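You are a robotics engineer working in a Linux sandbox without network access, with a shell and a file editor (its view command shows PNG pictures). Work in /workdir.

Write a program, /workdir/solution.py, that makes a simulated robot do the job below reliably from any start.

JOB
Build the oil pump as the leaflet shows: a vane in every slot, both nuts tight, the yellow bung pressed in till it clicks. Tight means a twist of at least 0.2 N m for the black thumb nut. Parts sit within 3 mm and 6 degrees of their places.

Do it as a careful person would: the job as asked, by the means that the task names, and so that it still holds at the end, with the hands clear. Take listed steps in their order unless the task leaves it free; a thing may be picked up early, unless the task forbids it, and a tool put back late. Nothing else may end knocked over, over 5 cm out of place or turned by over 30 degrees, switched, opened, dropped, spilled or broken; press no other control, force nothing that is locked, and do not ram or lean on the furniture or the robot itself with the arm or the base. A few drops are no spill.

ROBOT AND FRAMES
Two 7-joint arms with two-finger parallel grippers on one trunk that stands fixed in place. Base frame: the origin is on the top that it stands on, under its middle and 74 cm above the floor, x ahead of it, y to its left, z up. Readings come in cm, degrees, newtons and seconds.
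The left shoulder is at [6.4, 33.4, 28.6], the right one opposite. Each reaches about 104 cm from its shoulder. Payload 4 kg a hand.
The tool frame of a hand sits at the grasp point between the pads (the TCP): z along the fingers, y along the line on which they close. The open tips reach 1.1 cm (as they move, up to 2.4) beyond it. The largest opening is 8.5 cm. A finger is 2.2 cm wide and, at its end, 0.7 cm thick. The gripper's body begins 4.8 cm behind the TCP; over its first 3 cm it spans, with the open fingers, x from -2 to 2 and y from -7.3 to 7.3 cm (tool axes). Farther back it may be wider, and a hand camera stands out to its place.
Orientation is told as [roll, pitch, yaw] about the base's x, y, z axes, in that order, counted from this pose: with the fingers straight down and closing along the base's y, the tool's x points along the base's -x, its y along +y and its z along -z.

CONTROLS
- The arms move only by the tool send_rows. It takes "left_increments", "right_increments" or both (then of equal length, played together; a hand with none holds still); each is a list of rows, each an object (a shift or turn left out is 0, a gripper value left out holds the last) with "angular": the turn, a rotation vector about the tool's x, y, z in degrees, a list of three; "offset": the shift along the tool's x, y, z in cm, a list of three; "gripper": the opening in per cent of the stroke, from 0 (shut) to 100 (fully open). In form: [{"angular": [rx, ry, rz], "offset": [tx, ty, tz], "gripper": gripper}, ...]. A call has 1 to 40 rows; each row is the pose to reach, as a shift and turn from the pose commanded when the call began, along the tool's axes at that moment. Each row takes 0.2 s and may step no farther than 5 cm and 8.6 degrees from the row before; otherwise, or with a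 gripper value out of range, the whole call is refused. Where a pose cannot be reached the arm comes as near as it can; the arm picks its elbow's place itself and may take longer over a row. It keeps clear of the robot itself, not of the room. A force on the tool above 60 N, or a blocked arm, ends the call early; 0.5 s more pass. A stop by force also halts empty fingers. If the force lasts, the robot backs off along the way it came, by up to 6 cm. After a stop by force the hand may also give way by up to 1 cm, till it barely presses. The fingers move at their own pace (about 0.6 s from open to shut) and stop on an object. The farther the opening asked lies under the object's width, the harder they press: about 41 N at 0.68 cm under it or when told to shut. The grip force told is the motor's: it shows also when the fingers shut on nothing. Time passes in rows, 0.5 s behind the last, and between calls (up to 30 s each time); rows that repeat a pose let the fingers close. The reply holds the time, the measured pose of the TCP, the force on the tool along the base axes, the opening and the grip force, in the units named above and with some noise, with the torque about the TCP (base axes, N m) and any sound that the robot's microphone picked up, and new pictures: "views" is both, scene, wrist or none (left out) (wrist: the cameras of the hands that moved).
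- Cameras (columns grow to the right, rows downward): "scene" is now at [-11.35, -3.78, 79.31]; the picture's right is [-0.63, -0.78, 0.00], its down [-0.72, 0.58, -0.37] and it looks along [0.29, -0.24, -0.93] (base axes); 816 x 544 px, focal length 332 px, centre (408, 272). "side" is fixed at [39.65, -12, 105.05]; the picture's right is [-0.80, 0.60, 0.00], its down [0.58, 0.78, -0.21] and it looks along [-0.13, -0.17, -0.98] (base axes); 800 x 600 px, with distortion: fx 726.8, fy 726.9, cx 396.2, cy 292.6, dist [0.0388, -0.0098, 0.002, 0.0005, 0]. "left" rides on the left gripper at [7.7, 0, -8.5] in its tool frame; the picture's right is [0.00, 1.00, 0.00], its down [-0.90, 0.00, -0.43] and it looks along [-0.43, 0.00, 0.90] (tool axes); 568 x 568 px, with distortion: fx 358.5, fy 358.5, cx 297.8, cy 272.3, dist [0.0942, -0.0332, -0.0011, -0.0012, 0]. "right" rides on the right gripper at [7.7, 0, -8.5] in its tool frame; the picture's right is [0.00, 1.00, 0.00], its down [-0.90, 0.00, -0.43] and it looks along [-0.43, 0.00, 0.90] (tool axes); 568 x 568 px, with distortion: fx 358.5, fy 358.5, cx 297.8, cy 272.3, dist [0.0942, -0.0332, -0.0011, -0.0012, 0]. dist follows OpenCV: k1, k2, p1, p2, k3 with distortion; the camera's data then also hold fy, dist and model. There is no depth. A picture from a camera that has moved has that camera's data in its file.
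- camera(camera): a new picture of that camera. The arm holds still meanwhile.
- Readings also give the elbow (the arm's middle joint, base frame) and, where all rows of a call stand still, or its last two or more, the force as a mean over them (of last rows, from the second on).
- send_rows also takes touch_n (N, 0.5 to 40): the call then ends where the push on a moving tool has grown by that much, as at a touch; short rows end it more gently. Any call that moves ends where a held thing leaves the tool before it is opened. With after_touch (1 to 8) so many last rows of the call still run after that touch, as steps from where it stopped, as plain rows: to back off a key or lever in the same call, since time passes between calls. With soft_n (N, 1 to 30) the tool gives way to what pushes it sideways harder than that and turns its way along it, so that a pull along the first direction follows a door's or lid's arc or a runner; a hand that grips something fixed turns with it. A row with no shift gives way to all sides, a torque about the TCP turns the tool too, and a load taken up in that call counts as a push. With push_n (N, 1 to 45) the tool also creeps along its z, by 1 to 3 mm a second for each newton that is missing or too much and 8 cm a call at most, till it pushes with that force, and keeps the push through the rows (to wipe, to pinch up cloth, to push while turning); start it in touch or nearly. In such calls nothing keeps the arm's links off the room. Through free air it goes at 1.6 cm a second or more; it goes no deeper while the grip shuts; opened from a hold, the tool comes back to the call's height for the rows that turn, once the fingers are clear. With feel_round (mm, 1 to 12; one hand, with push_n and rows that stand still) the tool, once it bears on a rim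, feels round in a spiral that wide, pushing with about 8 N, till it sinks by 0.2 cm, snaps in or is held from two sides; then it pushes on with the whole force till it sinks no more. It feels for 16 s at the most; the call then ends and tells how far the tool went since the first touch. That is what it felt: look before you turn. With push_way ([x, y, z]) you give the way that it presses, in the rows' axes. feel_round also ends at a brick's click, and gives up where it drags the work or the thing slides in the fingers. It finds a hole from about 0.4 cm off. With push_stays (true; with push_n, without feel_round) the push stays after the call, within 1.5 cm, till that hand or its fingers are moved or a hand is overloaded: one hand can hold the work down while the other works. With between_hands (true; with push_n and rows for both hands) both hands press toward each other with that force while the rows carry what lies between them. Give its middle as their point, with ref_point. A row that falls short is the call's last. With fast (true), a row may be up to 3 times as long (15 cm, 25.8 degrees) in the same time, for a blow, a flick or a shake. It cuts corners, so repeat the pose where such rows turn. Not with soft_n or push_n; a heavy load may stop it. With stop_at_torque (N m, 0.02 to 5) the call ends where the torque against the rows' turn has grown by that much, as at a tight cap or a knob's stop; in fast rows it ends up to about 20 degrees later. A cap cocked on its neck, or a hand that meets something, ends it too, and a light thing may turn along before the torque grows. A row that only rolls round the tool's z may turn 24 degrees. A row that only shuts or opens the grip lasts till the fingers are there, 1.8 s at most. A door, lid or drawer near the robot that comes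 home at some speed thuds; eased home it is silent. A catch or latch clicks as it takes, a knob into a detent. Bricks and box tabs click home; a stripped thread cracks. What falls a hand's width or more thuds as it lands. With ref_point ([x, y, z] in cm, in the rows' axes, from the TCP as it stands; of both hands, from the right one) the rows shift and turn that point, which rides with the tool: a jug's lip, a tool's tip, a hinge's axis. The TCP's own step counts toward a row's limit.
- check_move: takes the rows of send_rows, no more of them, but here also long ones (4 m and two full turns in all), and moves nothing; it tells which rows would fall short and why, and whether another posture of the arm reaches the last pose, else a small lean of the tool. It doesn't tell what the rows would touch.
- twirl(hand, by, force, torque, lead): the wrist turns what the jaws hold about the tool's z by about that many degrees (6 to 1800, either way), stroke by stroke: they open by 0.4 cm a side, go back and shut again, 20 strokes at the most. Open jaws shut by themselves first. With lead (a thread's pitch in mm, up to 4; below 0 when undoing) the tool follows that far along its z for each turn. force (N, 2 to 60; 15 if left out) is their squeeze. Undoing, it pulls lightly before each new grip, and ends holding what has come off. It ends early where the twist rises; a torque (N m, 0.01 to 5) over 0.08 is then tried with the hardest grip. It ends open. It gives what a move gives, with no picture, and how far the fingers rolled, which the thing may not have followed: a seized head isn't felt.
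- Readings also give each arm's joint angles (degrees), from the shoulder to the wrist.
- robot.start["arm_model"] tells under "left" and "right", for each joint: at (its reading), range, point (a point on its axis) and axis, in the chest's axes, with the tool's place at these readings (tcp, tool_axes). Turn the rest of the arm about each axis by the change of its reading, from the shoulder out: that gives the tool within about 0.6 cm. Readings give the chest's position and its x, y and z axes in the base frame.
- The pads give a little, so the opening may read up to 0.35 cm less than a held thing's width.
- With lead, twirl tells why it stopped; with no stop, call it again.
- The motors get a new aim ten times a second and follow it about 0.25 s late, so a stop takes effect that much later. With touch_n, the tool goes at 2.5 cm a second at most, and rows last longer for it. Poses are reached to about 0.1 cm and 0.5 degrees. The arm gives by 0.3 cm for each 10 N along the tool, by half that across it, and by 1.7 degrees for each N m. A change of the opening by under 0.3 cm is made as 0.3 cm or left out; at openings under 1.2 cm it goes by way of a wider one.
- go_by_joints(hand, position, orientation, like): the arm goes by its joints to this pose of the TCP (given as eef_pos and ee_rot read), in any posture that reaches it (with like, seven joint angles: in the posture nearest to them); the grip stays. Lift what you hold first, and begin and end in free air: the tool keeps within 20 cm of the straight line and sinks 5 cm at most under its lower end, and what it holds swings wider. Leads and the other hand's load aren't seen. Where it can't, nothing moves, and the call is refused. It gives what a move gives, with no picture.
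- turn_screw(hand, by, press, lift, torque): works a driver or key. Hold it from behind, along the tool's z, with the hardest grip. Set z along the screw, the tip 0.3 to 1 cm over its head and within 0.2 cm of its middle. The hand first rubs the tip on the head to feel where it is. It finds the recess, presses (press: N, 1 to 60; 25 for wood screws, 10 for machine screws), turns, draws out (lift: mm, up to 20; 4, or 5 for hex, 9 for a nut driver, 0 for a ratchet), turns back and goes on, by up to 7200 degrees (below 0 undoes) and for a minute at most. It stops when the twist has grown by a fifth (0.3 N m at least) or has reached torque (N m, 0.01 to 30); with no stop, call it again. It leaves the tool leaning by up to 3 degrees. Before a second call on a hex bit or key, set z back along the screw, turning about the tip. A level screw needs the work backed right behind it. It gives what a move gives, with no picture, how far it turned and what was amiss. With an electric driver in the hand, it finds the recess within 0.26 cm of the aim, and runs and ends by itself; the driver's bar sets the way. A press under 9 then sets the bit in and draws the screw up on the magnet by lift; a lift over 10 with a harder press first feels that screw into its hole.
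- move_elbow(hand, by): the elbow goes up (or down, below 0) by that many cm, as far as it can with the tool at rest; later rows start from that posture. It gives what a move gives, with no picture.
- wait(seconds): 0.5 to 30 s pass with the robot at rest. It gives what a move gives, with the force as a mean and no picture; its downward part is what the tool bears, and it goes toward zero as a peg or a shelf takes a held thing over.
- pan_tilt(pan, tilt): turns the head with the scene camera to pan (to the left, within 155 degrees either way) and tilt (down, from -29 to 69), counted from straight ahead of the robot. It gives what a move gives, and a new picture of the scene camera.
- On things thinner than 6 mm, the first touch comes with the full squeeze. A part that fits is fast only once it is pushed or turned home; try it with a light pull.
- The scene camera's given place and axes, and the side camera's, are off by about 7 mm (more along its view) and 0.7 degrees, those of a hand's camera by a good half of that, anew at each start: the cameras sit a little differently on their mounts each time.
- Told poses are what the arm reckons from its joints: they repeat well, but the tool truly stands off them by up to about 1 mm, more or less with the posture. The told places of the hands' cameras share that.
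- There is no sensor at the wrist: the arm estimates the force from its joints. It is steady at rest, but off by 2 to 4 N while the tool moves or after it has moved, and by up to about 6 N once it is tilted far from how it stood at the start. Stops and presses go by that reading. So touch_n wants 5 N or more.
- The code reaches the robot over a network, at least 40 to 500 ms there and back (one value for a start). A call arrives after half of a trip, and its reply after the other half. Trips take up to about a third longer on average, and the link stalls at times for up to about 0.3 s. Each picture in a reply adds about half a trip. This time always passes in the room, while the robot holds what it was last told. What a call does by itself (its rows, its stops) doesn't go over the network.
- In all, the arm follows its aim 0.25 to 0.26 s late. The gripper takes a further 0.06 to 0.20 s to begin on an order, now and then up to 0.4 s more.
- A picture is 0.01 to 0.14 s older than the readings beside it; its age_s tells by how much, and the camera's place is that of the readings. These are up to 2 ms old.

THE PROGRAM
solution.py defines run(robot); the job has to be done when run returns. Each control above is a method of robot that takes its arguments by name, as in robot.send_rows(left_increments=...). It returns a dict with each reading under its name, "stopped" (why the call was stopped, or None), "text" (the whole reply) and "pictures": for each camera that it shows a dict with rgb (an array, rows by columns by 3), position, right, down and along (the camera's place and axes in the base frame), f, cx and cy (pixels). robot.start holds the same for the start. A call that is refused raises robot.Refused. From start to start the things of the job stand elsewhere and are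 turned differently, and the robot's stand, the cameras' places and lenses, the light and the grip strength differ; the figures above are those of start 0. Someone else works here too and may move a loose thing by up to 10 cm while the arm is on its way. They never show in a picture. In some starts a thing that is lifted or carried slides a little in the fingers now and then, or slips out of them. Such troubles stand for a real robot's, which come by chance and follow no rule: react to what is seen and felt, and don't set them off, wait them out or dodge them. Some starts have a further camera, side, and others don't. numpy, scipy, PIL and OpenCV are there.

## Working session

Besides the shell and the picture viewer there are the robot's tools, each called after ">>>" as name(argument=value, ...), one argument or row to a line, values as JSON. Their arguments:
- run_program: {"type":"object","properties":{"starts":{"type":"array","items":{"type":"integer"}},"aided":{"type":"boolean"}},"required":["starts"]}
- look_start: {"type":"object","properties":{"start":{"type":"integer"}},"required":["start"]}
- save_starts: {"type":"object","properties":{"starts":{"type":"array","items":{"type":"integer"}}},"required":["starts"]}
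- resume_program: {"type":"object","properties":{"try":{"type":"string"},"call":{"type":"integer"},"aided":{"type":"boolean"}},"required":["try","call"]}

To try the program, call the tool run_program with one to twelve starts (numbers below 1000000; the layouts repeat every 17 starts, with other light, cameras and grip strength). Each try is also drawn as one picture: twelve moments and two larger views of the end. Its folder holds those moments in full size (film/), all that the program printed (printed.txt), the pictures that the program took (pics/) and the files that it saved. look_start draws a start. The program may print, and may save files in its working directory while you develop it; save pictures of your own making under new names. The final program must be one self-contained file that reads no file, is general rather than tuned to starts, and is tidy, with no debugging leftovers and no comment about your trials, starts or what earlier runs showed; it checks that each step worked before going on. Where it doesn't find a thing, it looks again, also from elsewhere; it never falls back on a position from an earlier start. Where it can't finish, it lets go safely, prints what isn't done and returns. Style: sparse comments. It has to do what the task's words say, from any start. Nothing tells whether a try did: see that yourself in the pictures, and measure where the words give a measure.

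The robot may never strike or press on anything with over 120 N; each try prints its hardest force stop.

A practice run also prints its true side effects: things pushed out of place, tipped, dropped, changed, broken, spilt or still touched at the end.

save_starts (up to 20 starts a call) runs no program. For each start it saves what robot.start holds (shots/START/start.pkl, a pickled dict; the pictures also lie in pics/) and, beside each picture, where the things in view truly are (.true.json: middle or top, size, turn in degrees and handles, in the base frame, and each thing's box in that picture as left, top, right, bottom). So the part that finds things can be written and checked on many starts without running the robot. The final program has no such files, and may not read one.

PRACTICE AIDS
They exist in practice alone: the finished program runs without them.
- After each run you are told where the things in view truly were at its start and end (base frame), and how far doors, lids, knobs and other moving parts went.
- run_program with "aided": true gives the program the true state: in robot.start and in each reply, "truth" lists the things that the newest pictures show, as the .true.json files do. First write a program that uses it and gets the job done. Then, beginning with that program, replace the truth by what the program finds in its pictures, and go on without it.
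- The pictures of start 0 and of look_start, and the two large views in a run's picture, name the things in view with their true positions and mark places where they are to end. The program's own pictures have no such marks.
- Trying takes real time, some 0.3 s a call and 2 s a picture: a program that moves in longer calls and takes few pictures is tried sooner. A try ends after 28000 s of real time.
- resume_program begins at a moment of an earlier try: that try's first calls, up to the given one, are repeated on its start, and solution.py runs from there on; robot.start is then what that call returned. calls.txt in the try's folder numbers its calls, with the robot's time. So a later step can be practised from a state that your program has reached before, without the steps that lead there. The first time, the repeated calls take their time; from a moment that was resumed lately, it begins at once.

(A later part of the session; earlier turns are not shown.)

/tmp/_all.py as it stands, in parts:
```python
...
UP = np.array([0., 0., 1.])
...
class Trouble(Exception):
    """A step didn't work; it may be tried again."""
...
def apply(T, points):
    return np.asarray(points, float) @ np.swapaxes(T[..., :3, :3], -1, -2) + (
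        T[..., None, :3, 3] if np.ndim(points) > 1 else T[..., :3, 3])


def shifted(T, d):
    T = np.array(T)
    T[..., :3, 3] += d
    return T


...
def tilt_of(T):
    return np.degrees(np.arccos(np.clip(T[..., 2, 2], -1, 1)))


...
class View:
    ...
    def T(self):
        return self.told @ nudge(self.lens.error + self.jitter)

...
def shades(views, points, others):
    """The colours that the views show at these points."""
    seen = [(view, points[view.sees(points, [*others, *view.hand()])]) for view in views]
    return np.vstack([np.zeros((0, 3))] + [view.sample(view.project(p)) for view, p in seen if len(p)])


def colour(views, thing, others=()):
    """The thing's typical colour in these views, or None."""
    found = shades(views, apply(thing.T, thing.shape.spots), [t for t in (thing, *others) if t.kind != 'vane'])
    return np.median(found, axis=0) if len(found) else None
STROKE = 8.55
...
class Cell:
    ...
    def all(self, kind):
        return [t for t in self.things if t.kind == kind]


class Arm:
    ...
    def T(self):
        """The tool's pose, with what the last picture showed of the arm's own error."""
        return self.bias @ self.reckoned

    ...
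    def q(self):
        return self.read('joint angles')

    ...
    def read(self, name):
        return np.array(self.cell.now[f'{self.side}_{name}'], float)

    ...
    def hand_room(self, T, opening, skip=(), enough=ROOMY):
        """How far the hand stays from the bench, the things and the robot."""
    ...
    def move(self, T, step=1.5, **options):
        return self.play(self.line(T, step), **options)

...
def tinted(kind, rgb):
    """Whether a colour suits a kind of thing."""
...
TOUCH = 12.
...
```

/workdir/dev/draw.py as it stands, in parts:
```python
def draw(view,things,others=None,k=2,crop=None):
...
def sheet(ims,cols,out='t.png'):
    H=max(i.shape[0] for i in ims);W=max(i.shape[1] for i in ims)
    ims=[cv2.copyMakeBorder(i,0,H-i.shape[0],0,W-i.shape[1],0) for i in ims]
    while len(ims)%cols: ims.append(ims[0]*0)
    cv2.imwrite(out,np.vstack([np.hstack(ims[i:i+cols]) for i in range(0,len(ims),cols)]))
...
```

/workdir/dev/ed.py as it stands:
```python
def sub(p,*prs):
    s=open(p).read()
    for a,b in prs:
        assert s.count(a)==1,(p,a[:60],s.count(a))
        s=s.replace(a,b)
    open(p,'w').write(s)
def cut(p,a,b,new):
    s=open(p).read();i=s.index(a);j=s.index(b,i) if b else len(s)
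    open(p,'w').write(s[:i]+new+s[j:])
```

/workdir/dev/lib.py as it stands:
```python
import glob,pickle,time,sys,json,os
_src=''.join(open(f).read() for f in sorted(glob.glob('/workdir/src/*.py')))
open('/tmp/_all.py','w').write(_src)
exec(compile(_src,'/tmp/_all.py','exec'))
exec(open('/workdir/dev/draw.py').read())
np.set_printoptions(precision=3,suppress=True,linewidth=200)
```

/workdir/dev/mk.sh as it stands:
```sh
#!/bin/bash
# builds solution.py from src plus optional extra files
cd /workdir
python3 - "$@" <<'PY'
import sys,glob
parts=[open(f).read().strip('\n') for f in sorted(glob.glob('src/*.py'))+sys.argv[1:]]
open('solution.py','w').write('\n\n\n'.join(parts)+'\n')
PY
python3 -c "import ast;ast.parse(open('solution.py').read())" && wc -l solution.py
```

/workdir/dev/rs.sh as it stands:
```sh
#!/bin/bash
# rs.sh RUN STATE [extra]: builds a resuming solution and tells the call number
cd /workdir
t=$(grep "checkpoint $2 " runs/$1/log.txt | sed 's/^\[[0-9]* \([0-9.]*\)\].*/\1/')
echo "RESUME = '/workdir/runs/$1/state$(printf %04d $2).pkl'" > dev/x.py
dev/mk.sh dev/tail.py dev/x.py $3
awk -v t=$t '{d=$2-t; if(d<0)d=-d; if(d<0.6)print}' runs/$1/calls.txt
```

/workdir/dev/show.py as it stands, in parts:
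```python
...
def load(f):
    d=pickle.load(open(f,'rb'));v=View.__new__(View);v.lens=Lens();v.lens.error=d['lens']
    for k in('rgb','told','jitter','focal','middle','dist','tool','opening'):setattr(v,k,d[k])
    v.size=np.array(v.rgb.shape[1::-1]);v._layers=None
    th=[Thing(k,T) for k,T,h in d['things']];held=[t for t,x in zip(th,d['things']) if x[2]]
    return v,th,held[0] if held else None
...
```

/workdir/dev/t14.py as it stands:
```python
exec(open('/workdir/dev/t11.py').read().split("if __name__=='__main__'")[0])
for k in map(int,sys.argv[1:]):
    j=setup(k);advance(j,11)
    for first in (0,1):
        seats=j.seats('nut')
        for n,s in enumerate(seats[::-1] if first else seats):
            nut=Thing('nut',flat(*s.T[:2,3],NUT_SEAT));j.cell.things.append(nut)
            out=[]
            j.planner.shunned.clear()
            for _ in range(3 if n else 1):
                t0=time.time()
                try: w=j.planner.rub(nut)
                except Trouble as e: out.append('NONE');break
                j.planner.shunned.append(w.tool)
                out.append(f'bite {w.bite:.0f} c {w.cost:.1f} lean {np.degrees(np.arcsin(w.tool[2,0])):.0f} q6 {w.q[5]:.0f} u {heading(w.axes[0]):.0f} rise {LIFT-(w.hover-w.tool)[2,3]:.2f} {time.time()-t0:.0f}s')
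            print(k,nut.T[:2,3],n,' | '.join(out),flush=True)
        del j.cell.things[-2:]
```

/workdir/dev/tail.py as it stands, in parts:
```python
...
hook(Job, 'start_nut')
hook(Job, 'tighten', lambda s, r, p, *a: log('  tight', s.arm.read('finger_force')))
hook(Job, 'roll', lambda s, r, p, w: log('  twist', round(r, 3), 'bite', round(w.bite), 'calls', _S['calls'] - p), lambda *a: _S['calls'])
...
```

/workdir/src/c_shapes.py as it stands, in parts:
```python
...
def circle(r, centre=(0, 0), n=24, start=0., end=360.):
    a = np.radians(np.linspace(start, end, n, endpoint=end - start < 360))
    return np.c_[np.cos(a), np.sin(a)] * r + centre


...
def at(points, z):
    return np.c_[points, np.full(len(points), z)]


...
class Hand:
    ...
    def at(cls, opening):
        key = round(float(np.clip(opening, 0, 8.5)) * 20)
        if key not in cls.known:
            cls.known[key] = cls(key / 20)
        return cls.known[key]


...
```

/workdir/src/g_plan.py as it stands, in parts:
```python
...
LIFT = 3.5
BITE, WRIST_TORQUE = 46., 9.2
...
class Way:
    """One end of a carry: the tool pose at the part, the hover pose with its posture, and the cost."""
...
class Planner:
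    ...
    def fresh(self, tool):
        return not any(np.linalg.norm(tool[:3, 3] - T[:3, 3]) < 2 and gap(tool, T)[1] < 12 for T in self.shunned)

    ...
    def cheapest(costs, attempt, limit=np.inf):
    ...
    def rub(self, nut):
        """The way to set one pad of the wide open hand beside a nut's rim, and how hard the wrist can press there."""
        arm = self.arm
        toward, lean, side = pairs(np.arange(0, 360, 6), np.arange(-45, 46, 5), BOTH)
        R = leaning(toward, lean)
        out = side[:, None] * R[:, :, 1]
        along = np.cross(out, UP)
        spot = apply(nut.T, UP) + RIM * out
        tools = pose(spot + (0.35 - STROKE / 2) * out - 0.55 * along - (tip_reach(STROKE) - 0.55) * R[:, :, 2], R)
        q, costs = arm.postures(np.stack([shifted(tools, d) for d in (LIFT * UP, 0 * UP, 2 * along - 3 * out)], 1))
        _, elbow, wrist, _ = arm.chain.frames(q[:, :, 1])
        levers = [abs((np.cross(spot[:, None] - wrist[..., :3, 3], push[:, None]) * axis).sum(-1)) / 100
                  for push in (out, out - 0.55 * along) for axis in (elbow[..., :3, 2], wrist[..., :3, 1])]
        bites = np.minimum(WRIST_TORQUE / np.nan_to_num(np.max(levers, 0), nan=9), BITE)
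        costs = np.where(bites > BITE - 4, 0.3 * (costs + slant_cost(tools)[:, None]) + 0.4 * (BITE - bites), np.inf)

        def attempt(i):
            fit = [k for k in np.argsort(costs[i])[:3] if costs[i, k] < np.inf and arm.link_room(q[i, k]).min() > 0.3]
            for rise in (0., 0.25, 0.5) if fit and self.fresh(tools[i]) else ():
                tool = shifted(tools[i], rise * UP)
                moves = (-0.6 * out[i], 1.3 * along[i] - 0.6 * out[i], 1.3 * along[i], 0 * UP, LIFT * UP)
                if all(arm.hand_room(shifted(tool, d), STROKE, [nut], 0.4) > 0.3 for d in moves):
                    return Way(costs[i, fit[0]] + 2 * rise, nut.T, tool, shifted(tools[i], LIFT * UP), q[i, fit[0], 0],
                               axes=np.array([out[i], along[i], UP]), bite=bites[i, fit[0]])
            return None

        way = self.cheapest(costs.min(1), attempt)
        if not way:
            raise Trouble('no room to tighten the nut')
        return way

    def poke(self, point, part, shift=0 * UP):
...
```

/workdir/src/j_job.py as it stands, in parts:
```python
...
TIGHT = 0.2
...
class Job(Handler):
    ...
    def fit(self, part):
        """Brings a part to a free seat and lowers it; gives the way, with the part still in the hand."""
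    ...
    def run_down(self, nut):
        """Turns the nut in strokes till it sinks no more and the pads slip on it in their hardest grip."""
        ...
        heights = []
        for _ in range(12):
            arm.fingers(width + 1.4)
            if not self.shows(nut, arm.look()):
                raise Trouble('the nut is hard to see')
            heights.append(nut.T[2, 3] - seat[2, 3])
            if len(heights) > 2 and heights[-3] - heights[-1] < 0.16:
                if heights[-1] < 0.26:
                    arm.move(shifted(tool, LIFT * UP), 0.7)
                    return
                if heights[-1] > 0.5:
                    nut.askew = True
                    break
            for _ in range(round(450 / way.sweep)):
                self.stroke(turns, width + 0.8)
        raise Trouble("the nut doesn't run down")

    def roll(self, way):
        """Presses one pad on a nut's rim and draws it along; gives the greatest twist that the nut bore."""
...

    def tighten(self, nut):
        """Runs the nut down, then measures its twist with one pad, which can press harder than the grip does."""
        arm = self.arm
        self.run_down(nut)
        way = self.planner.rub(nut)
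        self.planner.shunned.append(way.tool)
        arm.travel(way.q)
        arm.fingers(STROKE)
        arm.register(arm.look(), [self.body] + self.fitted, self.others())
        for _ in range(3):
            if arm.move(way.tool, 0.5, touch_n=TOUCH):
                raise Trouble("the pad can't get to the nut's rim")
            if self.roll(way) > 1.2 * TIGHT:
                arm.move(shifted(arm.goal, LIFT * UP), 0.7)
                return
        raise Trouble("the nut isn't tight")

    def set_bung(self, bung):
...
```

```bash
cd /workdir && grep -n "misses\|askew" src/*.py && cat > /tmp/e.py <<'E'
exec(open('dev/ed.py').read())
sub('src/g_plan.py',
('''        """The way to set one pad of the wide open hand beside a nut's rim, and how hard the wrist can press there."""''',
 '''        """The way to set one pad of the wide open hand beside a nut's rim, with how hard it can press there, or None."""'''),
('bites > BITE - 4, 0.3','bites > BITE - 6, 0.3'),
('''            for rise in (0., 0.25, 0.5) if fit and self.fresh(tools[i]) else ():
                tool = shifted(tools[i], rise * UP)
                moves = (-0.6 * out[i], 1.3 * along[i] - 0.6 * out[i], 1.3 * along[i], 0 * UP, LIFT * UP)
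                if all(arm.hand_room(shifted(tool, d), STROKE, [nut], 0.4) > 0.3 for d in moves):
                    return Way(costs[i, fit[0]] + 2 * rise, nut.T, tool, shifted(tools[i], LIFT * UP), q[i, fit[0], 0],
                               axes=np.array([out[i], along[i], UP]), bite=bites[i, fit[0]])
            return None

        way = self.cheapest(costs.min(1), attempt)
        if not way:
            raise Trouble('no room to tighten the nut')
        return way
''','''            moves = (-0.6 * out[i], 1.3 * along[i] - 0.6 * out[i], 1.3 * along[i], 0 * UP, LIFT * UP)
            for margin, rise in itertools.product((0.3, 0.12), (0., 0.25, 0.5)) if fit and self.fresh(tools[i]) else ():
                tool = shifted(tools[i], rise * UP)
                if all(arm.hand_room(shifted(tool, d), STROKE, [nut], 0.4) > margin for d in moves):
                    return Way(costs[i, fit[0]] + 2 * rise + 10 * (0.3 - margin), nut.T, tool, shifted(tools[i], LIFT * UP),
                               q[i, fit[0], 0], axes=np.array([out[i], along[i], UP]), bite=bites[i, fit[0]])
            return None

        return self.cheapest(costs.min(1), attempt)
'''))
sub('src/j_job.py',
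('''                    arm.move(shifted(tool, LIFT * UP), 0.7)
                    return
''','''                    nut.T = seat
                    arm.move(shifted(tool, LIFT * UP), 0.7)
                    return
'''),
('''    def tighten(self, nut):
        """Runs the nut down, then measures its twist with one pad, which can press harder than the grip does."""
        arm = self.arm
        self.run_down(nut)
        way = self.planner.rub(nut)
        self.planner.shunned.append(way.tool)
''','''    def proves_tight(self, nut):
        """Adds to a nut's twist and measures it with one pad, which can press harder than the grip does."""
        arm, way = self.arm, self.planner.rub(nut)
        if not way:
            return False
        self.planner.shunned.append(way.tool)
'''),
('''        for _ in range(3):
            if arm.move(way.tool, 0.5, touch_n=TOUCH):
                raise Trouble("the pad can't get to the nut's rim")
            if self.roll(way) > 1.2 * TIGHT:
                arm.move(shifted(arm.goal, LIFT * UP), 0.7)
                return
        raise Trouble("the nut isn't tight")
''','''        tight = False
        for _ in range(3):
            if tight or arm.move(way.tool, 0.5, touch_n=TOUCH):
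                break
            tight = self.roll(way) > 1.2 * TIGHT
        arm.move(shifted(arm.goal, LIFT * UP), 0.7)
        return tight

    def tighten(self, nut):
        for _ in range(2):
            self.run_down(nut)
            if self.proves_tight(nut) or self.proves_tight(nut):
                return
        print("A nut is down and the hardest grip slips on it, but its twist couldn't be measured.")
'''))
E
python3 /tmp/e.py && sed -i "s/hook(Job, 'tighten',/hook(Job, 'proves_tight', lambda s, r, p, *a: log('  proves', r))\nhook(Job, 'tighten',/" dev/tail.py && sed -i 's/try: w=j.planner.rub(nut)/w=j.planner.rub(nut)/; s/except Trouble as e: out.append/if not w: out.append/' dev/t14.py && (python3 dev/t14.py 0 8 14 16 1 4 2 3)
```

```text
src/c_shapes.py:249:        self.misses, self.askew = 0, False
src/d_vision.py:151:    def misses(self):
src/d_vision.py:164:        return (self.weight * np.exp(-(self.misses() / 1.3) ** 2)).sum(), self.share.sum()
src/d_vision.py:168:    """How the misses change with shifts and turns of a frame, along its own axes."""
src/d_vision.py:196:                miss, pull = trace.misses(), trace.pull()
src/i_job.py:106:            part.misses += 1
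src/i_job.py:192:        part.T, part.askew = way.part, False
src/j_job.py:122:        part.askew = True
src/j_job.py:174:                    nut.askew = True
src/j_job.py:231:        bung.askew = True
src/j_job.py:248:        if part.askew or seat is None or part.bottom - seat[2, 3] > 0.9:
src/j_job.py:268:            if lost.misses > 2:
src/j_job.py:271:            found.misses = lost.misses * (np.linalg.norm(found.centre - lost.centre) < 1)
0 [ 16.5 -32. ] 0 bite 45 c 2.0 lean -30 q6 51 u 132 rise 0.50 1s
0 [ 16.5 -40. ] 1 bite 46 c 1.4 lean -25 q6 50 u 78 rise 0.50 1s | bite 46 c 1.5 lean -25 q6 50 u 54 rise 0.50 1s | bite 46 c 1.6 lean -25 q6 50 u 36 rise 0.50 0s
0 [ 16.5 -40. ] 0 bite 46 c 1.4 lean -25 q6 50 u 78 rise 0.50 1s
0 [ 16.5 -32. ] 1 bite 45 c 2.0 lean -30 q6 51 u 132 rise 0.50 1s | bite 45 c 2.2 lean -35 q6 52 u 144 rise 0.50 1s | bite 45 c 2.2 lean 35 q6 52 u 144 rise 0.50 1s
8 [ 16.5 -32. ] 0 bite 46 c 1.9 lean -30 q6 51 u 138 rise 0.50 1s
8 [ 16.5 -40. ] 1 bite 46 c 1.4 lean -25 q6 50 u 78 rise 0.50 1s | bite 46 c 1.5 lean -25 q6 51 u 54 rise 0.50 1s | bite 46 c 1.6 lean -25 q6 50 u 36 rise 0.50 1s
8 [ 16.5 -40. ] 0 bite 46 c 1.4 lean -25 q6 50 u 78 rise 0.50 1s
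8 [ 16.5 -32. ] 1 bite 46 c 1.9 lean -30 q6 51 u 138 rise 0.50 1s | bite 45 c 2.2 lean -30 q6 52 u 126 rise 0.50 1s | bite 45 c 2.2 lean 35 q6 53 u 144 rise 0.50 1s
14 [ 16.5 -32. ] 0 bite 45 c 2.0 lean -30 q6 51 u 132 rise 0.50 1s
14 [ 16.5 -40. ] 1 bite 46 c 1.4 lean -25 q6 50 u 78 rise 0.50 1s | bite 46 c 1.5 lean -25 q6 50 u 54 rise 0.50 1s | bite 46 c 1.6 lean -25 q6 50 u 96 rise 0.50 0s
14 [ 16.5 -40. ] 0 bite 46 c 1.4 lean -25 q6 50 u 78 rise 0.50 0s
14 [ 16.5 -32. ] 1 bite 45 c 2.0 lean -30 q6 51 u 132 rise 0.50 1s | bite 45 c 2.2 lean -35 q6 52 u 144 rise 0.50 1s | bite 45 c 2.2 lean 35 q6 52 u 144 rise 0.50 1s
16 [ 16.5 -32. ] 0 bite 45 c 2.0 lean -30 q6 51 u 132 rise 0.50 1s
16 [ 16.5 -40. ] 1 bite 46 c 1.4 lean -25 q6 50 u 78 rise 0.50 1s | bite 46 c 1.5 lean -25 q6 50 u 54 rise 0.50 1s | bite 46 c 1.6 lean -25 q6 50 u 36 rise 0.50 1s
16 [ 16.5 -40. ] 0 bite 46 c 1.4 lean -25 q6 50 u 78 rise 0.50 1s
16 [ 16.5 -32. ] 1 bite 45 c 2.0 lean -30 q6 51 u 132 rise 0.50 1s | bite 45 c 2.2 lean -35 q6 52 u 144 rise 0.50 1s | bite 45 c 2.2 lean 35 q6 52 u 144 rise 0.50 1s
1 [ 16.5 -42. ] 0 bite 46 c 1.4 lean 35 q6 50 u -12 rise 0.50 1s
1 [ 16.5 -50. ] 1 bite 46 c 0.6 lean -15 q6 47 u 30 rise 0.25 1s | bite 46 c 0.6 lean -15 q6 47 u 42 rise 0.25 1s | bite 46 c 0.6 lean -15 q6 46 u 12 rise 0.25 1s
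1 [ 16.5 -50. ] 0 bite 46 c 0.6 lean -15 q6 47 u 30 rise 0.25 1s
1 [ 16.5 -42. ] 1 bite 46 c 1.4 lean 35 q6 50 u -12 rise 0.50 1s | bite 46 c 1.4 lean -25 q6 50 u 24 rise 0.50 1s | bite 46 c 1.5 lean -20 q6 48 u 60 rise 0.50 1s
4 [ 16.5 -42. ] 0 bite 46 c 1.4 lean 35 q6 50 u -12 rise 0.50 1s
4 [ 16.5 -50. ] 1 bite 46 c 0.6 lean -15 q6 47 u 36 rise 0.25 1s | bite 46 c 0.6 lean -15 q6 46 u 18 rise 0.25 1s | bite 46 c 0.6 lean -15 q6 47 u 54 rise 0.25 1s
4 [ 16.5 -50. ] 0 bite 46 c 0.6 lean -15 q6 47 u 36 rise 0.25 1s
4 [ 16.5 -42. ] 1 bite 46 c 1.4 lean 35 q6 50 u -12 rise 0.50 1s | bite 46 c 1.4 lean -25 q6 50 u 24 rise 0.50 1s | bite 46 c 1.5 lean -20 q6 48 u 60 rise 0.50 1s
2 [18.5 47. ] 0 bite 46 c 0.6 lean -15 q6 46 u 156 rise 0.25 1s
2 [18.5 55. ] 1 bite 46 c 0.1 lean 0 q6 35 u -84 rise 0.00 1s | bite 46 c 0.1 lean 0 q6 35 u -84 rise 0.00 1s | bite 46 c 0.1 lean 0 q6 33 u 156 rise 0.00 1s
2 [18.5 55. ] 0 bite 46 c 0.1 lean 0 q6 35 u -84 rise 0.00 1s
2 [18.5 47. ] 1 bite 46 c 0.6 lean -15 q6 46 u 156 rise 0.25 1s | bite 46 c 0.7 lean -15 q6 47 u 174 rise 0.25 1s | bite 46 c 0.7 lean -10 q6 43 u -60 rise 0.25 1s
3 [18.5 47. ] 0 bite 46 c 0.6 lean -15 q6 46 u 156 rise 0.25 1s
3 [18.5 55. ] 1 bite 46 c 0.1 lean 0 q6 36 u -90 rise 0.00 1s | bite 46 c 0.1 lean 0 q6 35 u -84 rise 0.00 1s | bite 46 c 0.1 lean 0 q6 33 u 156 rise 0.00 2s
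3 [18.5 55. ] 0 bite 46 c 0.1 lean 0 q6 36 u -90 rise 0.00 1s
3 [18.5 47. ] 1 bite 46 c 0.6 lean -15 q6 46 u 156 rise 0.25 1s | bite 46 c 0.7 lean -15 q6 47 u 174 rise 0.25 1s | bite 46 c 0.7 lean -10 q6 43 u -60 rise 0.25 1s
```

```bash
cd /workdir && awk '{n=substr($1,2)+0} n>=470 && n<=600' runs/047_start98/log.txt | grep -v "register\|settle" | cut -c1-190; grep -c "isn't where" runs/04[247]_start*/log.txt
```

```text
[471 1225]   twist 0.286 bite 46 calls 16
[472 1227]   tight 0.1
[472 1227] == checkpoint 472 bung
[472 1227] plan bung final cost 3.1 lean 10 drop 0.00 open 3.40 cpu 0
[475 1237]   confirm 74 bung True 0.87 [-0.19 -0.04 -0.    0.    0.   -0.  ]
[480 1246]   held bung 1.96 29.3 [-0.01  0.   -0.02  0.   -0.1   0.  ]
[483 1253]    lost at [28.08 43.22  9.88] go_by_joints 0.0 stopped (left hand): the held thing left the tool; the commanded pose is now the measured one []
[483 1253] !! call Lost the bung slipped out of the fingers
[483 1253] ** recover the bung slipped out of the fingers
[490 1268]   suspects [75, 76, 77] [28. 43.] [(array([25.6, 46.1,  0.9]), 180, np.float64(0.65))] cpu 1 []
[502 1296]   suspects [78, 79, 80] [26. 46.] [(array([25.7, 46.1,  0.9]), 180, np.float64(0.58))] cpu 1 []
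[502 1296]   found bung [25.65 46.11  0.9 ] 180 0.58 
[502 1296] == checkpoint 502 bung
[502 1296] plan bung STOP cost 8.6 lean 55 drop 0.12 open 3.40 cpu 6
[507 1324]   confirm 81 bung False 0.55 [0. 0. 0. 0. 0. 0.]
[507 1324] !! add Lost the bung isn't where it was
[507 1324] ** recover the bung isn't where it was
[514 1340]   suspects [82, 83, 84] [26. 46.] [(array([25.6, 46.1,  0.9]), 180, np.float64(0.64))] cpu 1 []
[524 1362]   suspects [85, 86, 87] [26. 46.] [(array([25.6, 46.1,  0.9]), 180, np.float64(0.58))] cpu 1 []
[524 1362]   found bung [25.64 46.13  0.9 ] 180 0.58 
[524 1362] == checkpoint 524 bung
[524 1362] plan bung STOP cost 8.6 lean 55 drop 0.12 open 3.40 cpu 6
[529 1378]   confirm 88 bung False 0.57 [0. 0. 0. 0. 0. 0.]
[529 1378] !! add Lost the bung isn't where it was
[529 1378] ** recover the bung isn't where it was
[537 1395]   suspects [89, 90, 91] [26. 46.] [(array([25.6, 46.1,  0.9]), 179, np.float64(0.64))] cpu 1 []
[547 1417]   suspects [92, 93, 94] [26. 46.] [(array([25.7, 46.1,  0.9]), 180, np.float64(0.58))] cpu 1 []
[547 1417]   found bung [25.67 46.11  0.9 ] 180 0.58 
[547 1417] == checkpoint 547 bung
[547 1417] plan bung STOP cost 8.6 lean 55 drop 0.12 open 3.40 cpu 5
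[552 1433]   confirm 95 bung False 0.57 [0. 0. 0. 0. 0. 0.]
[552 1433] !! add Lost the bung isn't where it was
[552 1433] ** recover the bung isn't where it was
[560 1450]   suspects [96, 97, 98] [26. 46.] [(array([25.6, 46.1,  0.9]), 180, np.float64(0.64))] cpu 1 []
[570 1472]   suspects [99, 100, 101] [26. 46.] [(array([25.7, 46.1,  0.9]), 180, np.float64(0.58))] cpu 1 []
[570 1472]   found bung [25.67 46.11  0.9 ] 180 0.58 
[570 1472] == checkpoint 570 bung
[570 1472] plan bung STOP cost 8.5 lean 55 drop 0.12 open 3.40 cpu 5
[575 1488]   confirm 102 bung True 0.59 [-0.05 -0.03  0.    0.01 -0.    0.  ]
[580 1496]   held bung 2.0 29.8 [-0.03  0.    0.04  0.    0.13  0.  ]
[584 1508]   hold 103 0.6 [-0.48 -0.06  0.38  0.12 16.46  0.12] 
[586 1512]   lower 0.19 [ 1.2 -3.4  3.9]
[588 1516] plan bung STOP cost 7.9 lean -34 drop 0.07 open 2.55 cpu 4
[593 1529]   confirm 104 bung True 0.69 [ 0.28 -0.48  0.01 -0.01 -0.01  1.22]
[593 1529] plan bung STOP cost 7.9 lean -34 drop 0.07 open 2.55 cpu 3
[595 1533]   confirm 105 bung True 0.72 [-0.    0.04  0.01 -0.01 -0.    0.19]
[600 1541]   held bung 2.0 30.0 [ 0.01  0.    0.03  0.   -0.06  0.  ]
runs/042_start71/log.txt:0
runs/042_start73/log.txt:0
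runs/042_start75/log.txt:2
runs/042_start76/log.txt:0
runs/042_start77/log.txt:2
runs/042_start78/log.txt:0
runs/044_start79/log.txt:0
runs/044_start80/log.txt:0
runs/044_start81/log.txt:0
runs/044_start82/log.txt:4
runs/044_start83/log.txt:0
runs/044_start84/log.txt:0
runs/047_start101/log.txt:0
runs/047_start85/log.txt:0
runs/047_start86/log.txt:0
runs/047_start88/log.txt:2
runs/047_start93/log.txt:2
runs/047_start98/log.txt:6
```

```bash
cd /workdir && grep -n -A16 "^def tinted\|^def colour\|^def shades" src/*.py | cut -d- -f2- | cut -c1-170; sed -n 150,175p src/c_shapes.py; cat dev/show.py
```

```text
src/d_vision.py:244:def shades(views, points, others):
245-    """The colours that the views show at these points."""
246-    seen = [(view, points[view.sees(points, [*others, *view.hand()])]) for view in views]
247-    return np.vstack([np.zeros((0, 3))] + [view.sample(view.project(p)) for view, p in seen if len(p)])
248-
249-
src/d_vision.py:250:def colour(views, thing, others=()):
251-    """The thing's typical colour in these views, or None."""
252-    found = shades(views, apply(thing.T, thing.shape.spots), [t for t in (thing, *others) if t.kind != 'vane'])
253-    return np.median(found, axis=0) if len(found) else None
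-
src/f_find.py:5:def tinted(kind, rgb):
6-    """Whether a colour suits a kind of thing."""
7-    if rgb is None:
8-        return False
9-    r, g, b = rgb
10-    red = (r - b) / (max(rgb) + 10)
11-    if kind in ('body', 'cover'):
12-        return red < -0.06
13-    if kind == 'bung':
14-        return g > 0.65 * r and (red > 0.68 or red > 0.3 and g - b > 2 * (r - g))
15-    if kind in ('plate', 'rack', 'block'):
16-        return red > 0.1 and r > 110
17-    if kind in ('nut', 'vane'):
18-        return max(rgb) < (150 if abs(red) < 0.27 else 60)
19-    return abs(red) < 0.24
20-
21-
                      np.vstack([at(cheeks, 2.4), at(cheeks, 0), at([(x, s * 2.71) for x in (-1, 0, 1) for s in BOTH], 1.2)])),
        'cover': Shape([prism(flange(), 0, 1.32, 0.1), prism(circle(1.39), 1.02, 1.72, 0.05)],
                       on_faces(eyes(0.51), 1.32) + [mark(circle(0.53), 1.72)],
                       np.vstack([at(cheeks, 1.32), at(cheeks, 0), at([(x, s * 2.71) for x in (-1, 0, 1) for s in BOTH], 0.7)])),
        'rotor': Shape([prism(spun(lobe, a), 0, 2.4) for a in SIX],
                       on_faces([hexagon(0.63)], 2.4) + [mark(spun(slot_end, a), 2.4, closed=False) for a in SIX],
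                       np.vstack([at(hexagon(1.5), 2.4), at(hexagon(1.5), 0), at(hexagon(2.02), 1.2)]),
                       [prism(hexagon(1.04), 0, 2.4)]),
        'vane': Shape([prism(np.array([[1, 1], [-1, 1], [-1, -1], [1, -1]]) * (0.53, 0.25), 0, 2.3, step=0.12)],
                      spots=[(x, 0, z) for x in (-0.2, 0, 0.2) for z in (1.7, 2, 2.2)]),
        'nut': Shape([prism(circle(RIM, n=32), 0.48, 1.5), prism(circle(0.8), 0, 0.48)], on_faces([circle(0.47, n=16)], 1.5),
                     np.vstack([at(circle(0.85, n=8), 1.5), at(circle(1.05, n=8), 0.48), at(circle(1.31, n=8), 1)])),
        'bung': Shape([prism(circle(0.98), 0.96, 2), prism(circle(0.48, n=16), 0, 0.96)],
                      spots=np.vstack([at(circle(0.5, n=6), 2), at(circle(1., n=8), 1.5), at(circle(0.3, n=3), 0)])),
        'rack': Shape([prism(rounded(12.62, 3.6, 0.3), 0, RACK_TOP)]
                      + [prism(circle(0.28, (s * 5.65, 0), 6), RACK_TOP, RACK_TOP + 0.2) for s in BOTH],
                      spots=at([(x, y) for x in (-2.1, 2.1) for y in (-1, 0, 1)], RACK_TOP)),
        'block': Shape([prism(rounded(4.8, 3.6, 0.3), 0, 1.4)], [mark(circle(0.6), 1.4)],
                       at([(x, y) for x in (-1.2, 1.2) for y in (-1.1, 1.1)], 1.4)),
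        'stand': Shape([board, prism(circle(1.1, n=12), 0.8, PIN_TOP)]),
        'board': Shape([board]),
        'pot': Shape([Solid(np.vstack([at(circle(4., n=32), 0), at(circle(4.7, n=32), 10.2)]), 0.5)]),
        'leaflet': Shape([Solid([(s * 21, y, z) for s in BOTH for y, z in ((-9.65, 0), (5.8, 26.5), (9.65, 0))], 1.)],
                         spots=[(x, -9.68 + 0.583 * z, z) for x, z in zip(*pairs((-20.3, 20.3), range(1, 26, 3)))]
                         + [(x, -9.4, 0.5) for x in range(-18, 19, 3)]),
        'print': Shape([box((-21, -9.65, 0), (21, 5.8, 26.5), step=9)],
exec(open('/workdir/dev/lib.py').read())
def load(f):
    d=pickle.load(open(f,'rb'));v=View.__new__(View);v.lens=Lens();v.lens.error=d['lens']
    for k in('rgb','told','jitter','focal','middle','dist','tool','opening'):setattr(v,k,d[k])
    v.size=np.array(v.rgb.shape[1::-1]);v._layers=None
    th=[Thing(k,T) for k,T,h in d['things']];held=[t for t,x in zip(th,d['things']) if x[2]]
    return v,th,held[0] if held else None
if __name__=='__main__':
    run,k,r,cols=sys.argv[1],float(sys.argv[2]),int(sys.argv[3]),int(sys.argv[4]);ims=[]
    for n in sys.argv[5:]:
        plain=n.endswith('p');f=sorted(glob.glob(f'/workdir/runs/{run}/v{int(n.rstrip("p")):03d}_*.pkl'))[-1];v,th,held=load(f)
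        c=held.centre if held else apply(v.tool,[0,0,2])-2.5*UP
        im=draw(v,[] if plain else [t for t in th if t.kind not in('stand','leaflet','unions') and np.linalg.norm(t.centre-c)<12],th,k=k,crop=(c,r))
        cv2.putText(im,os.path.basename(f)[:-4],(3,16),0,.55,(0,0,255),2);ims.append(im)
    sheet(ims,cols,'/workdir/t.png')
```

```bash
cd /workdir && cat > /tmp/s.py <<'E'
exec(open('/workdir/dev/show.py').read().split("if __name__")[0])
ims=[]
for n in ('081','088','095','102'):
    v,th,held=load(f'/workdir/runs/047_start98/v{n}_confirm.pkl')
    b=[t for t in th if t.kind=='bung'][0]
    print(shades([v],apply(b.T,b.shape.spots),th).round(), colour([v],b,[t for t in th if t is not b]))
    ims.append(draw(v,[],th,k=3,crop=(b.centre,70)))
sheet(ims,4,'/workdir/t.png')
E
python3 /tmp/s.py
```

```text
[[146. 122.  71.]
 [ 70.  53.  30.]
 [ 47.  34.  11.]
 [ 51.  39.  22.]
 [111.  89.  53.]
 [210. 175.  86.]
 [210. 174.  86.]
 [208. 170.  82.]] [128.581 105.168  61.736]
[[ 49.  38.  23.]
 [ 48.  33.  12.]
 [ 64.  48.  27.]
 [110.  87.  52.]
 [209. 174.  85.]
 [211. 173.  85.]
 [214. 177.  89.]] [110.018  87.425  52.416]
[[103.  79.  36.]
 [ 60.  43.  17.]
 [ 40.  28.  12.]
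 [ 95.  75.  54.]
 [216. 178.  88.]
 [217. 180.  88.]
 [203. 165.  67.]] [103.189  79.383  54.271]
[[131. 109.  62.]
 [ 57.  41.  18.]
 [ 67.  48.  19.]
 [ 79.  60.  28.]
 [225. 185.  90.]
 [226. 186.  92.]
 [229. 189.  89.]] [130.706 108.709  62.293]
```

View /workdir/t.png

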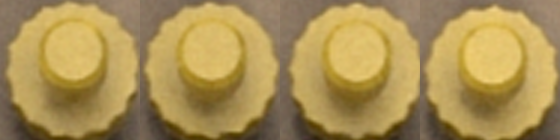

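```bash
cd /workdir && cat > /tmp/e.py <<'E'
exec(open('dev/ed.py').read())
sub('src/c_shapes.py',
('''                      spots=np.vstack([at(circle(0.5, n=6), 2), at(circle(1., n=8), 1.5), at(circle(0.3, n=3), 0)])),''',
'''                      spots=np.vstack([at(circle(0.5, n=6), 2), at(circle(1., n=8), 1.5), at(circle(0.72, n=6), 0.96),
                                       at(circle(0.3, n=3), 0)])),'''))
E
python3 /tmp/e.py; cat > /tmp/s.py <<'E'
exec(open('/workdir/dev/show.py').read().split("if __name__")[0])
# colour check of every snapshot that has a bung in view
n=bad=0
for f in sorted(glob.glob('/workdir/runs/04[247]_start*/v*_confirm.pkl')+glob.glob('/workdir/runs/04[247]_start*/v*_sight.pkl')):
    v,th,held=load(f)
    for b in [t for t in th if t.kind=='bung']:
        if np.linalg.norm(b.centre-v.T[:3,3])<22:
            c=colour([v],b,[t for t in th if t is not b])
            if c is None: continue
            n+=1
            if not tinted('bung',c): bad+=1;print(f[14:],round(tilt_of(b.T)),c.round())
print(n,bad)
E
python3 /tmp/s.py | tail -30; dev/rs.sh 047_start101 466
```

```text
044_start84/v053_confirm.pkl 90 [154. 129.  97.]
047_start93/v055_confirm.pkl 0 [107.  93.  77.]
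047_start93/v066_confirm.pkl 0 [124. 105.  82.]
81 3
2743 solution.py
453 1091.7 s send_rows
```

>>> resume_program(
  try="047_start101",
  call=453,
)

```text
start 101: the program ran to its end; ended at 1294 s after 90 calls; force stops 0; side effects: none; picture: runs/048_start101/film.png
truly, at the start (base frame, cm): port plate middle [20.0, -62.5, 2.2], turned 90.0 degrees; port plate middle [11.0, -62.5, 2.2], turned 90.0 degrees; pump rotor middle [25.6, -27.9, 1.2], turned -8.0 degrees; cam ring middle [22.6, -48.0, 1.2], turned -62.0 degrees; pump vane middle [18.5, -15.2, 1.8], turned -180.0 degrees; pump vane middle [18.5, -11.0, 1.8], turned -180.0 degrees; pump vane middle [18.5, -6.8, 1.8], turned -180.0 degrees; pump vane middle [11.0, -15.2, 1.8], turned -180.0 degrees; pump vane middle [11.0, -11.0, 1.8], turned -180.0 degrees; pump vane middle [11.0, -6.8, 1.8], turned -180.0 degrees; pump cover middle [5.3, -16.6, 0.9], turned 98.0 degrees; black thumb nut middle [10.0, -25.6, 0.8], turned 63.0 degrees; black thumb nut middle [24.1, -4.1, 0.8], turned -158.0 degrees; priming bung middle [27.4, -14.1, 1.0], turned -64.0 degrees
truly, at the end (base frame, cm): port plate middle [16.5, -36.0, 6.1], turned 90.0 degrees; pump rotor middle [16.5, -36.0, 4.6], turned -150.0 degrees; cam ring middle [16.5, -36.0, 4.6], turned -90.0 degrees; pump vane middle [17.8, -36.8, 4.6], turned 150.0 degrees; pump vane middle [17.8, -35.3, 4.6], turned -151.0 degrees; pump vane middle [15.2, -35.2, 4.6], turned 149.0 degrees; pump vane middle [15.2, -36.7, 4.6], turned -152.0 degrees; pump vane middle [16.5, -37.5, 4.6], turned 89.0 degrees; pump vane middle [16.5, -34.3, 4.6], turned 91.0 degrees; pump cover middle [16.5, -36.0, 7.2], turned -90.0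 degrees; black thumb nut middle [16.5, -32.0, 8.3], turned -111.0 degrees; black thumb nut middle [16.5, -40.0, 8.3], turned -122.0 degrees; priming bung middle [16.5, -36.0, 8.2], turned 114.0 degrees; pump leaflet middle [-11.8, -33.4, 13.3], turned 86.0 degrees; spares box right side middle [30.9, 33.3, 0.2], turned to 0.0 degrees (shut 90.0, open 0.0); spares box right front ear middle [30.9, 23.2, 0.2], turned to -0.0 degrees (shut 90.0, open 0.0)
truly, parts that move: spares box right side turns from 90 (shut) to 0 (open) degrees: 0 at the start, 0 to 0 on the way, 0 at the end; spares box right front ear turns from 90 (shut) to 0 (open) degrees: -0 at the start, -0 to -0 on the way, -0 at the end; spares box inner wall turns from 90 (shut) to 0 (open) degrees: 0 at the start, 0 to 0 on the way, 0 at the end; spares box wall top turns from 90 (shut) to 0 (open) degrees: -0 at the start, -0 to -0 on the way, -0 at the end
```

```bash
cd /workdir && cat runs/048_start101/log.txt | grep -v "register\|settle" | cut -c1-170; cat runs/048_start101/printed.txt
```

```text
[466 1093] == checkpoint 466 nut
[466 1093]   strokes 150.0 45 [  80.93   28.99   30.    138.19    8.83   56.4  -156.59]
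[469 1097]   sight 68 nut True 0.78 [-0.01 -0.03 -0.   -0.02 -0.01  0.  ] z 7.34
[472 1100]   sight 69 nut True 0.69 [ 0.   -0.02 -0.08 -0.03  0.03  0.  ] z 7.26
[480 1129]   sight 70 nut True 0.64 [-0.01  0.01  0.06  0.04 -0.01 -0.  ] z 7.32
[488 1160]   sight 71 nut True 0.66 [ 0.01  0.02  0.05  0.01  0.02 -0.  ] z 7.37
[511 1196]   twist 0.282 bite 46 calls 16
[512 1197]   proves True
[512 1197]   tight 0.0
[512 1197] == checkpoint 512 bung
[512 1197] plan bung STOP cost 2.3 lean 0 drop 0.00 open 3.40 cpu 16
[514 1216]   confirm 73 bung True 0.59 [ 0.01 -0.32  0.03 -0.01  0.01 -0.56]
[519 1223]   held bung 1.95 33.4 [-0.01  0.    0.04  0.    0.19  0.  ]
[521 1232]   hold 74 0.43 [ 0.    0.09 -0.03  0.    0.33 -0.08] 
[523 1237]   lower -0.02 [ 2.6 -0.9  1.4]
[525 1240] plan bung final cost 7.4 lean -25 drop 0.00 open 3.40 cpu 0
[528 1250]   confirm 75 bung True 0.66 [-0.77 -0.13  0.01  0.    0.    0.9 ]
[528 1250] plan bung final cost 7.4 lean -25 drop 0.00 open 3.40 cpu 0
[530 1251]   confirm 76 bung True 0.63 [ 0.01 -0.01 -0.   -0.    0.02 -0.86]
[535 1259]   held bung 2.0 33.8 [-0.    0.    0.2   0.   -0.22  0.  ]
[541 1271]   hold 77 0.76 [ 0.09 -0.   -0.14  0.03 -0.25  0.07] 
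[543 1275]   lower 0.26 [ 5.2 -3.3  8.3]
[548 1282]   sight 78 bung True 0.83 [ 0.02 -0.   -0.01 -0.01  0.03  0.  ] z 7.39
[553 1291]    call send_rows stopped: stopped in row 16 (right hand): the force on the tool changed by as much as was asked; the commanded pose now lies on the row's li [
[555 1294]   press None
[556 1294]   sight 80 bung True 0.87 [-0.02  0.01 -0.21 -0.01 -0.03 -0.  ] z 7.17
[556 1294] end cpu 24 fitted 14
```

```bash
cd /workdir && dev/mk.sh dev/tail.py && awk 'length>130' src/*.py | wc -l
```

```text
2740 solution.py
0
```

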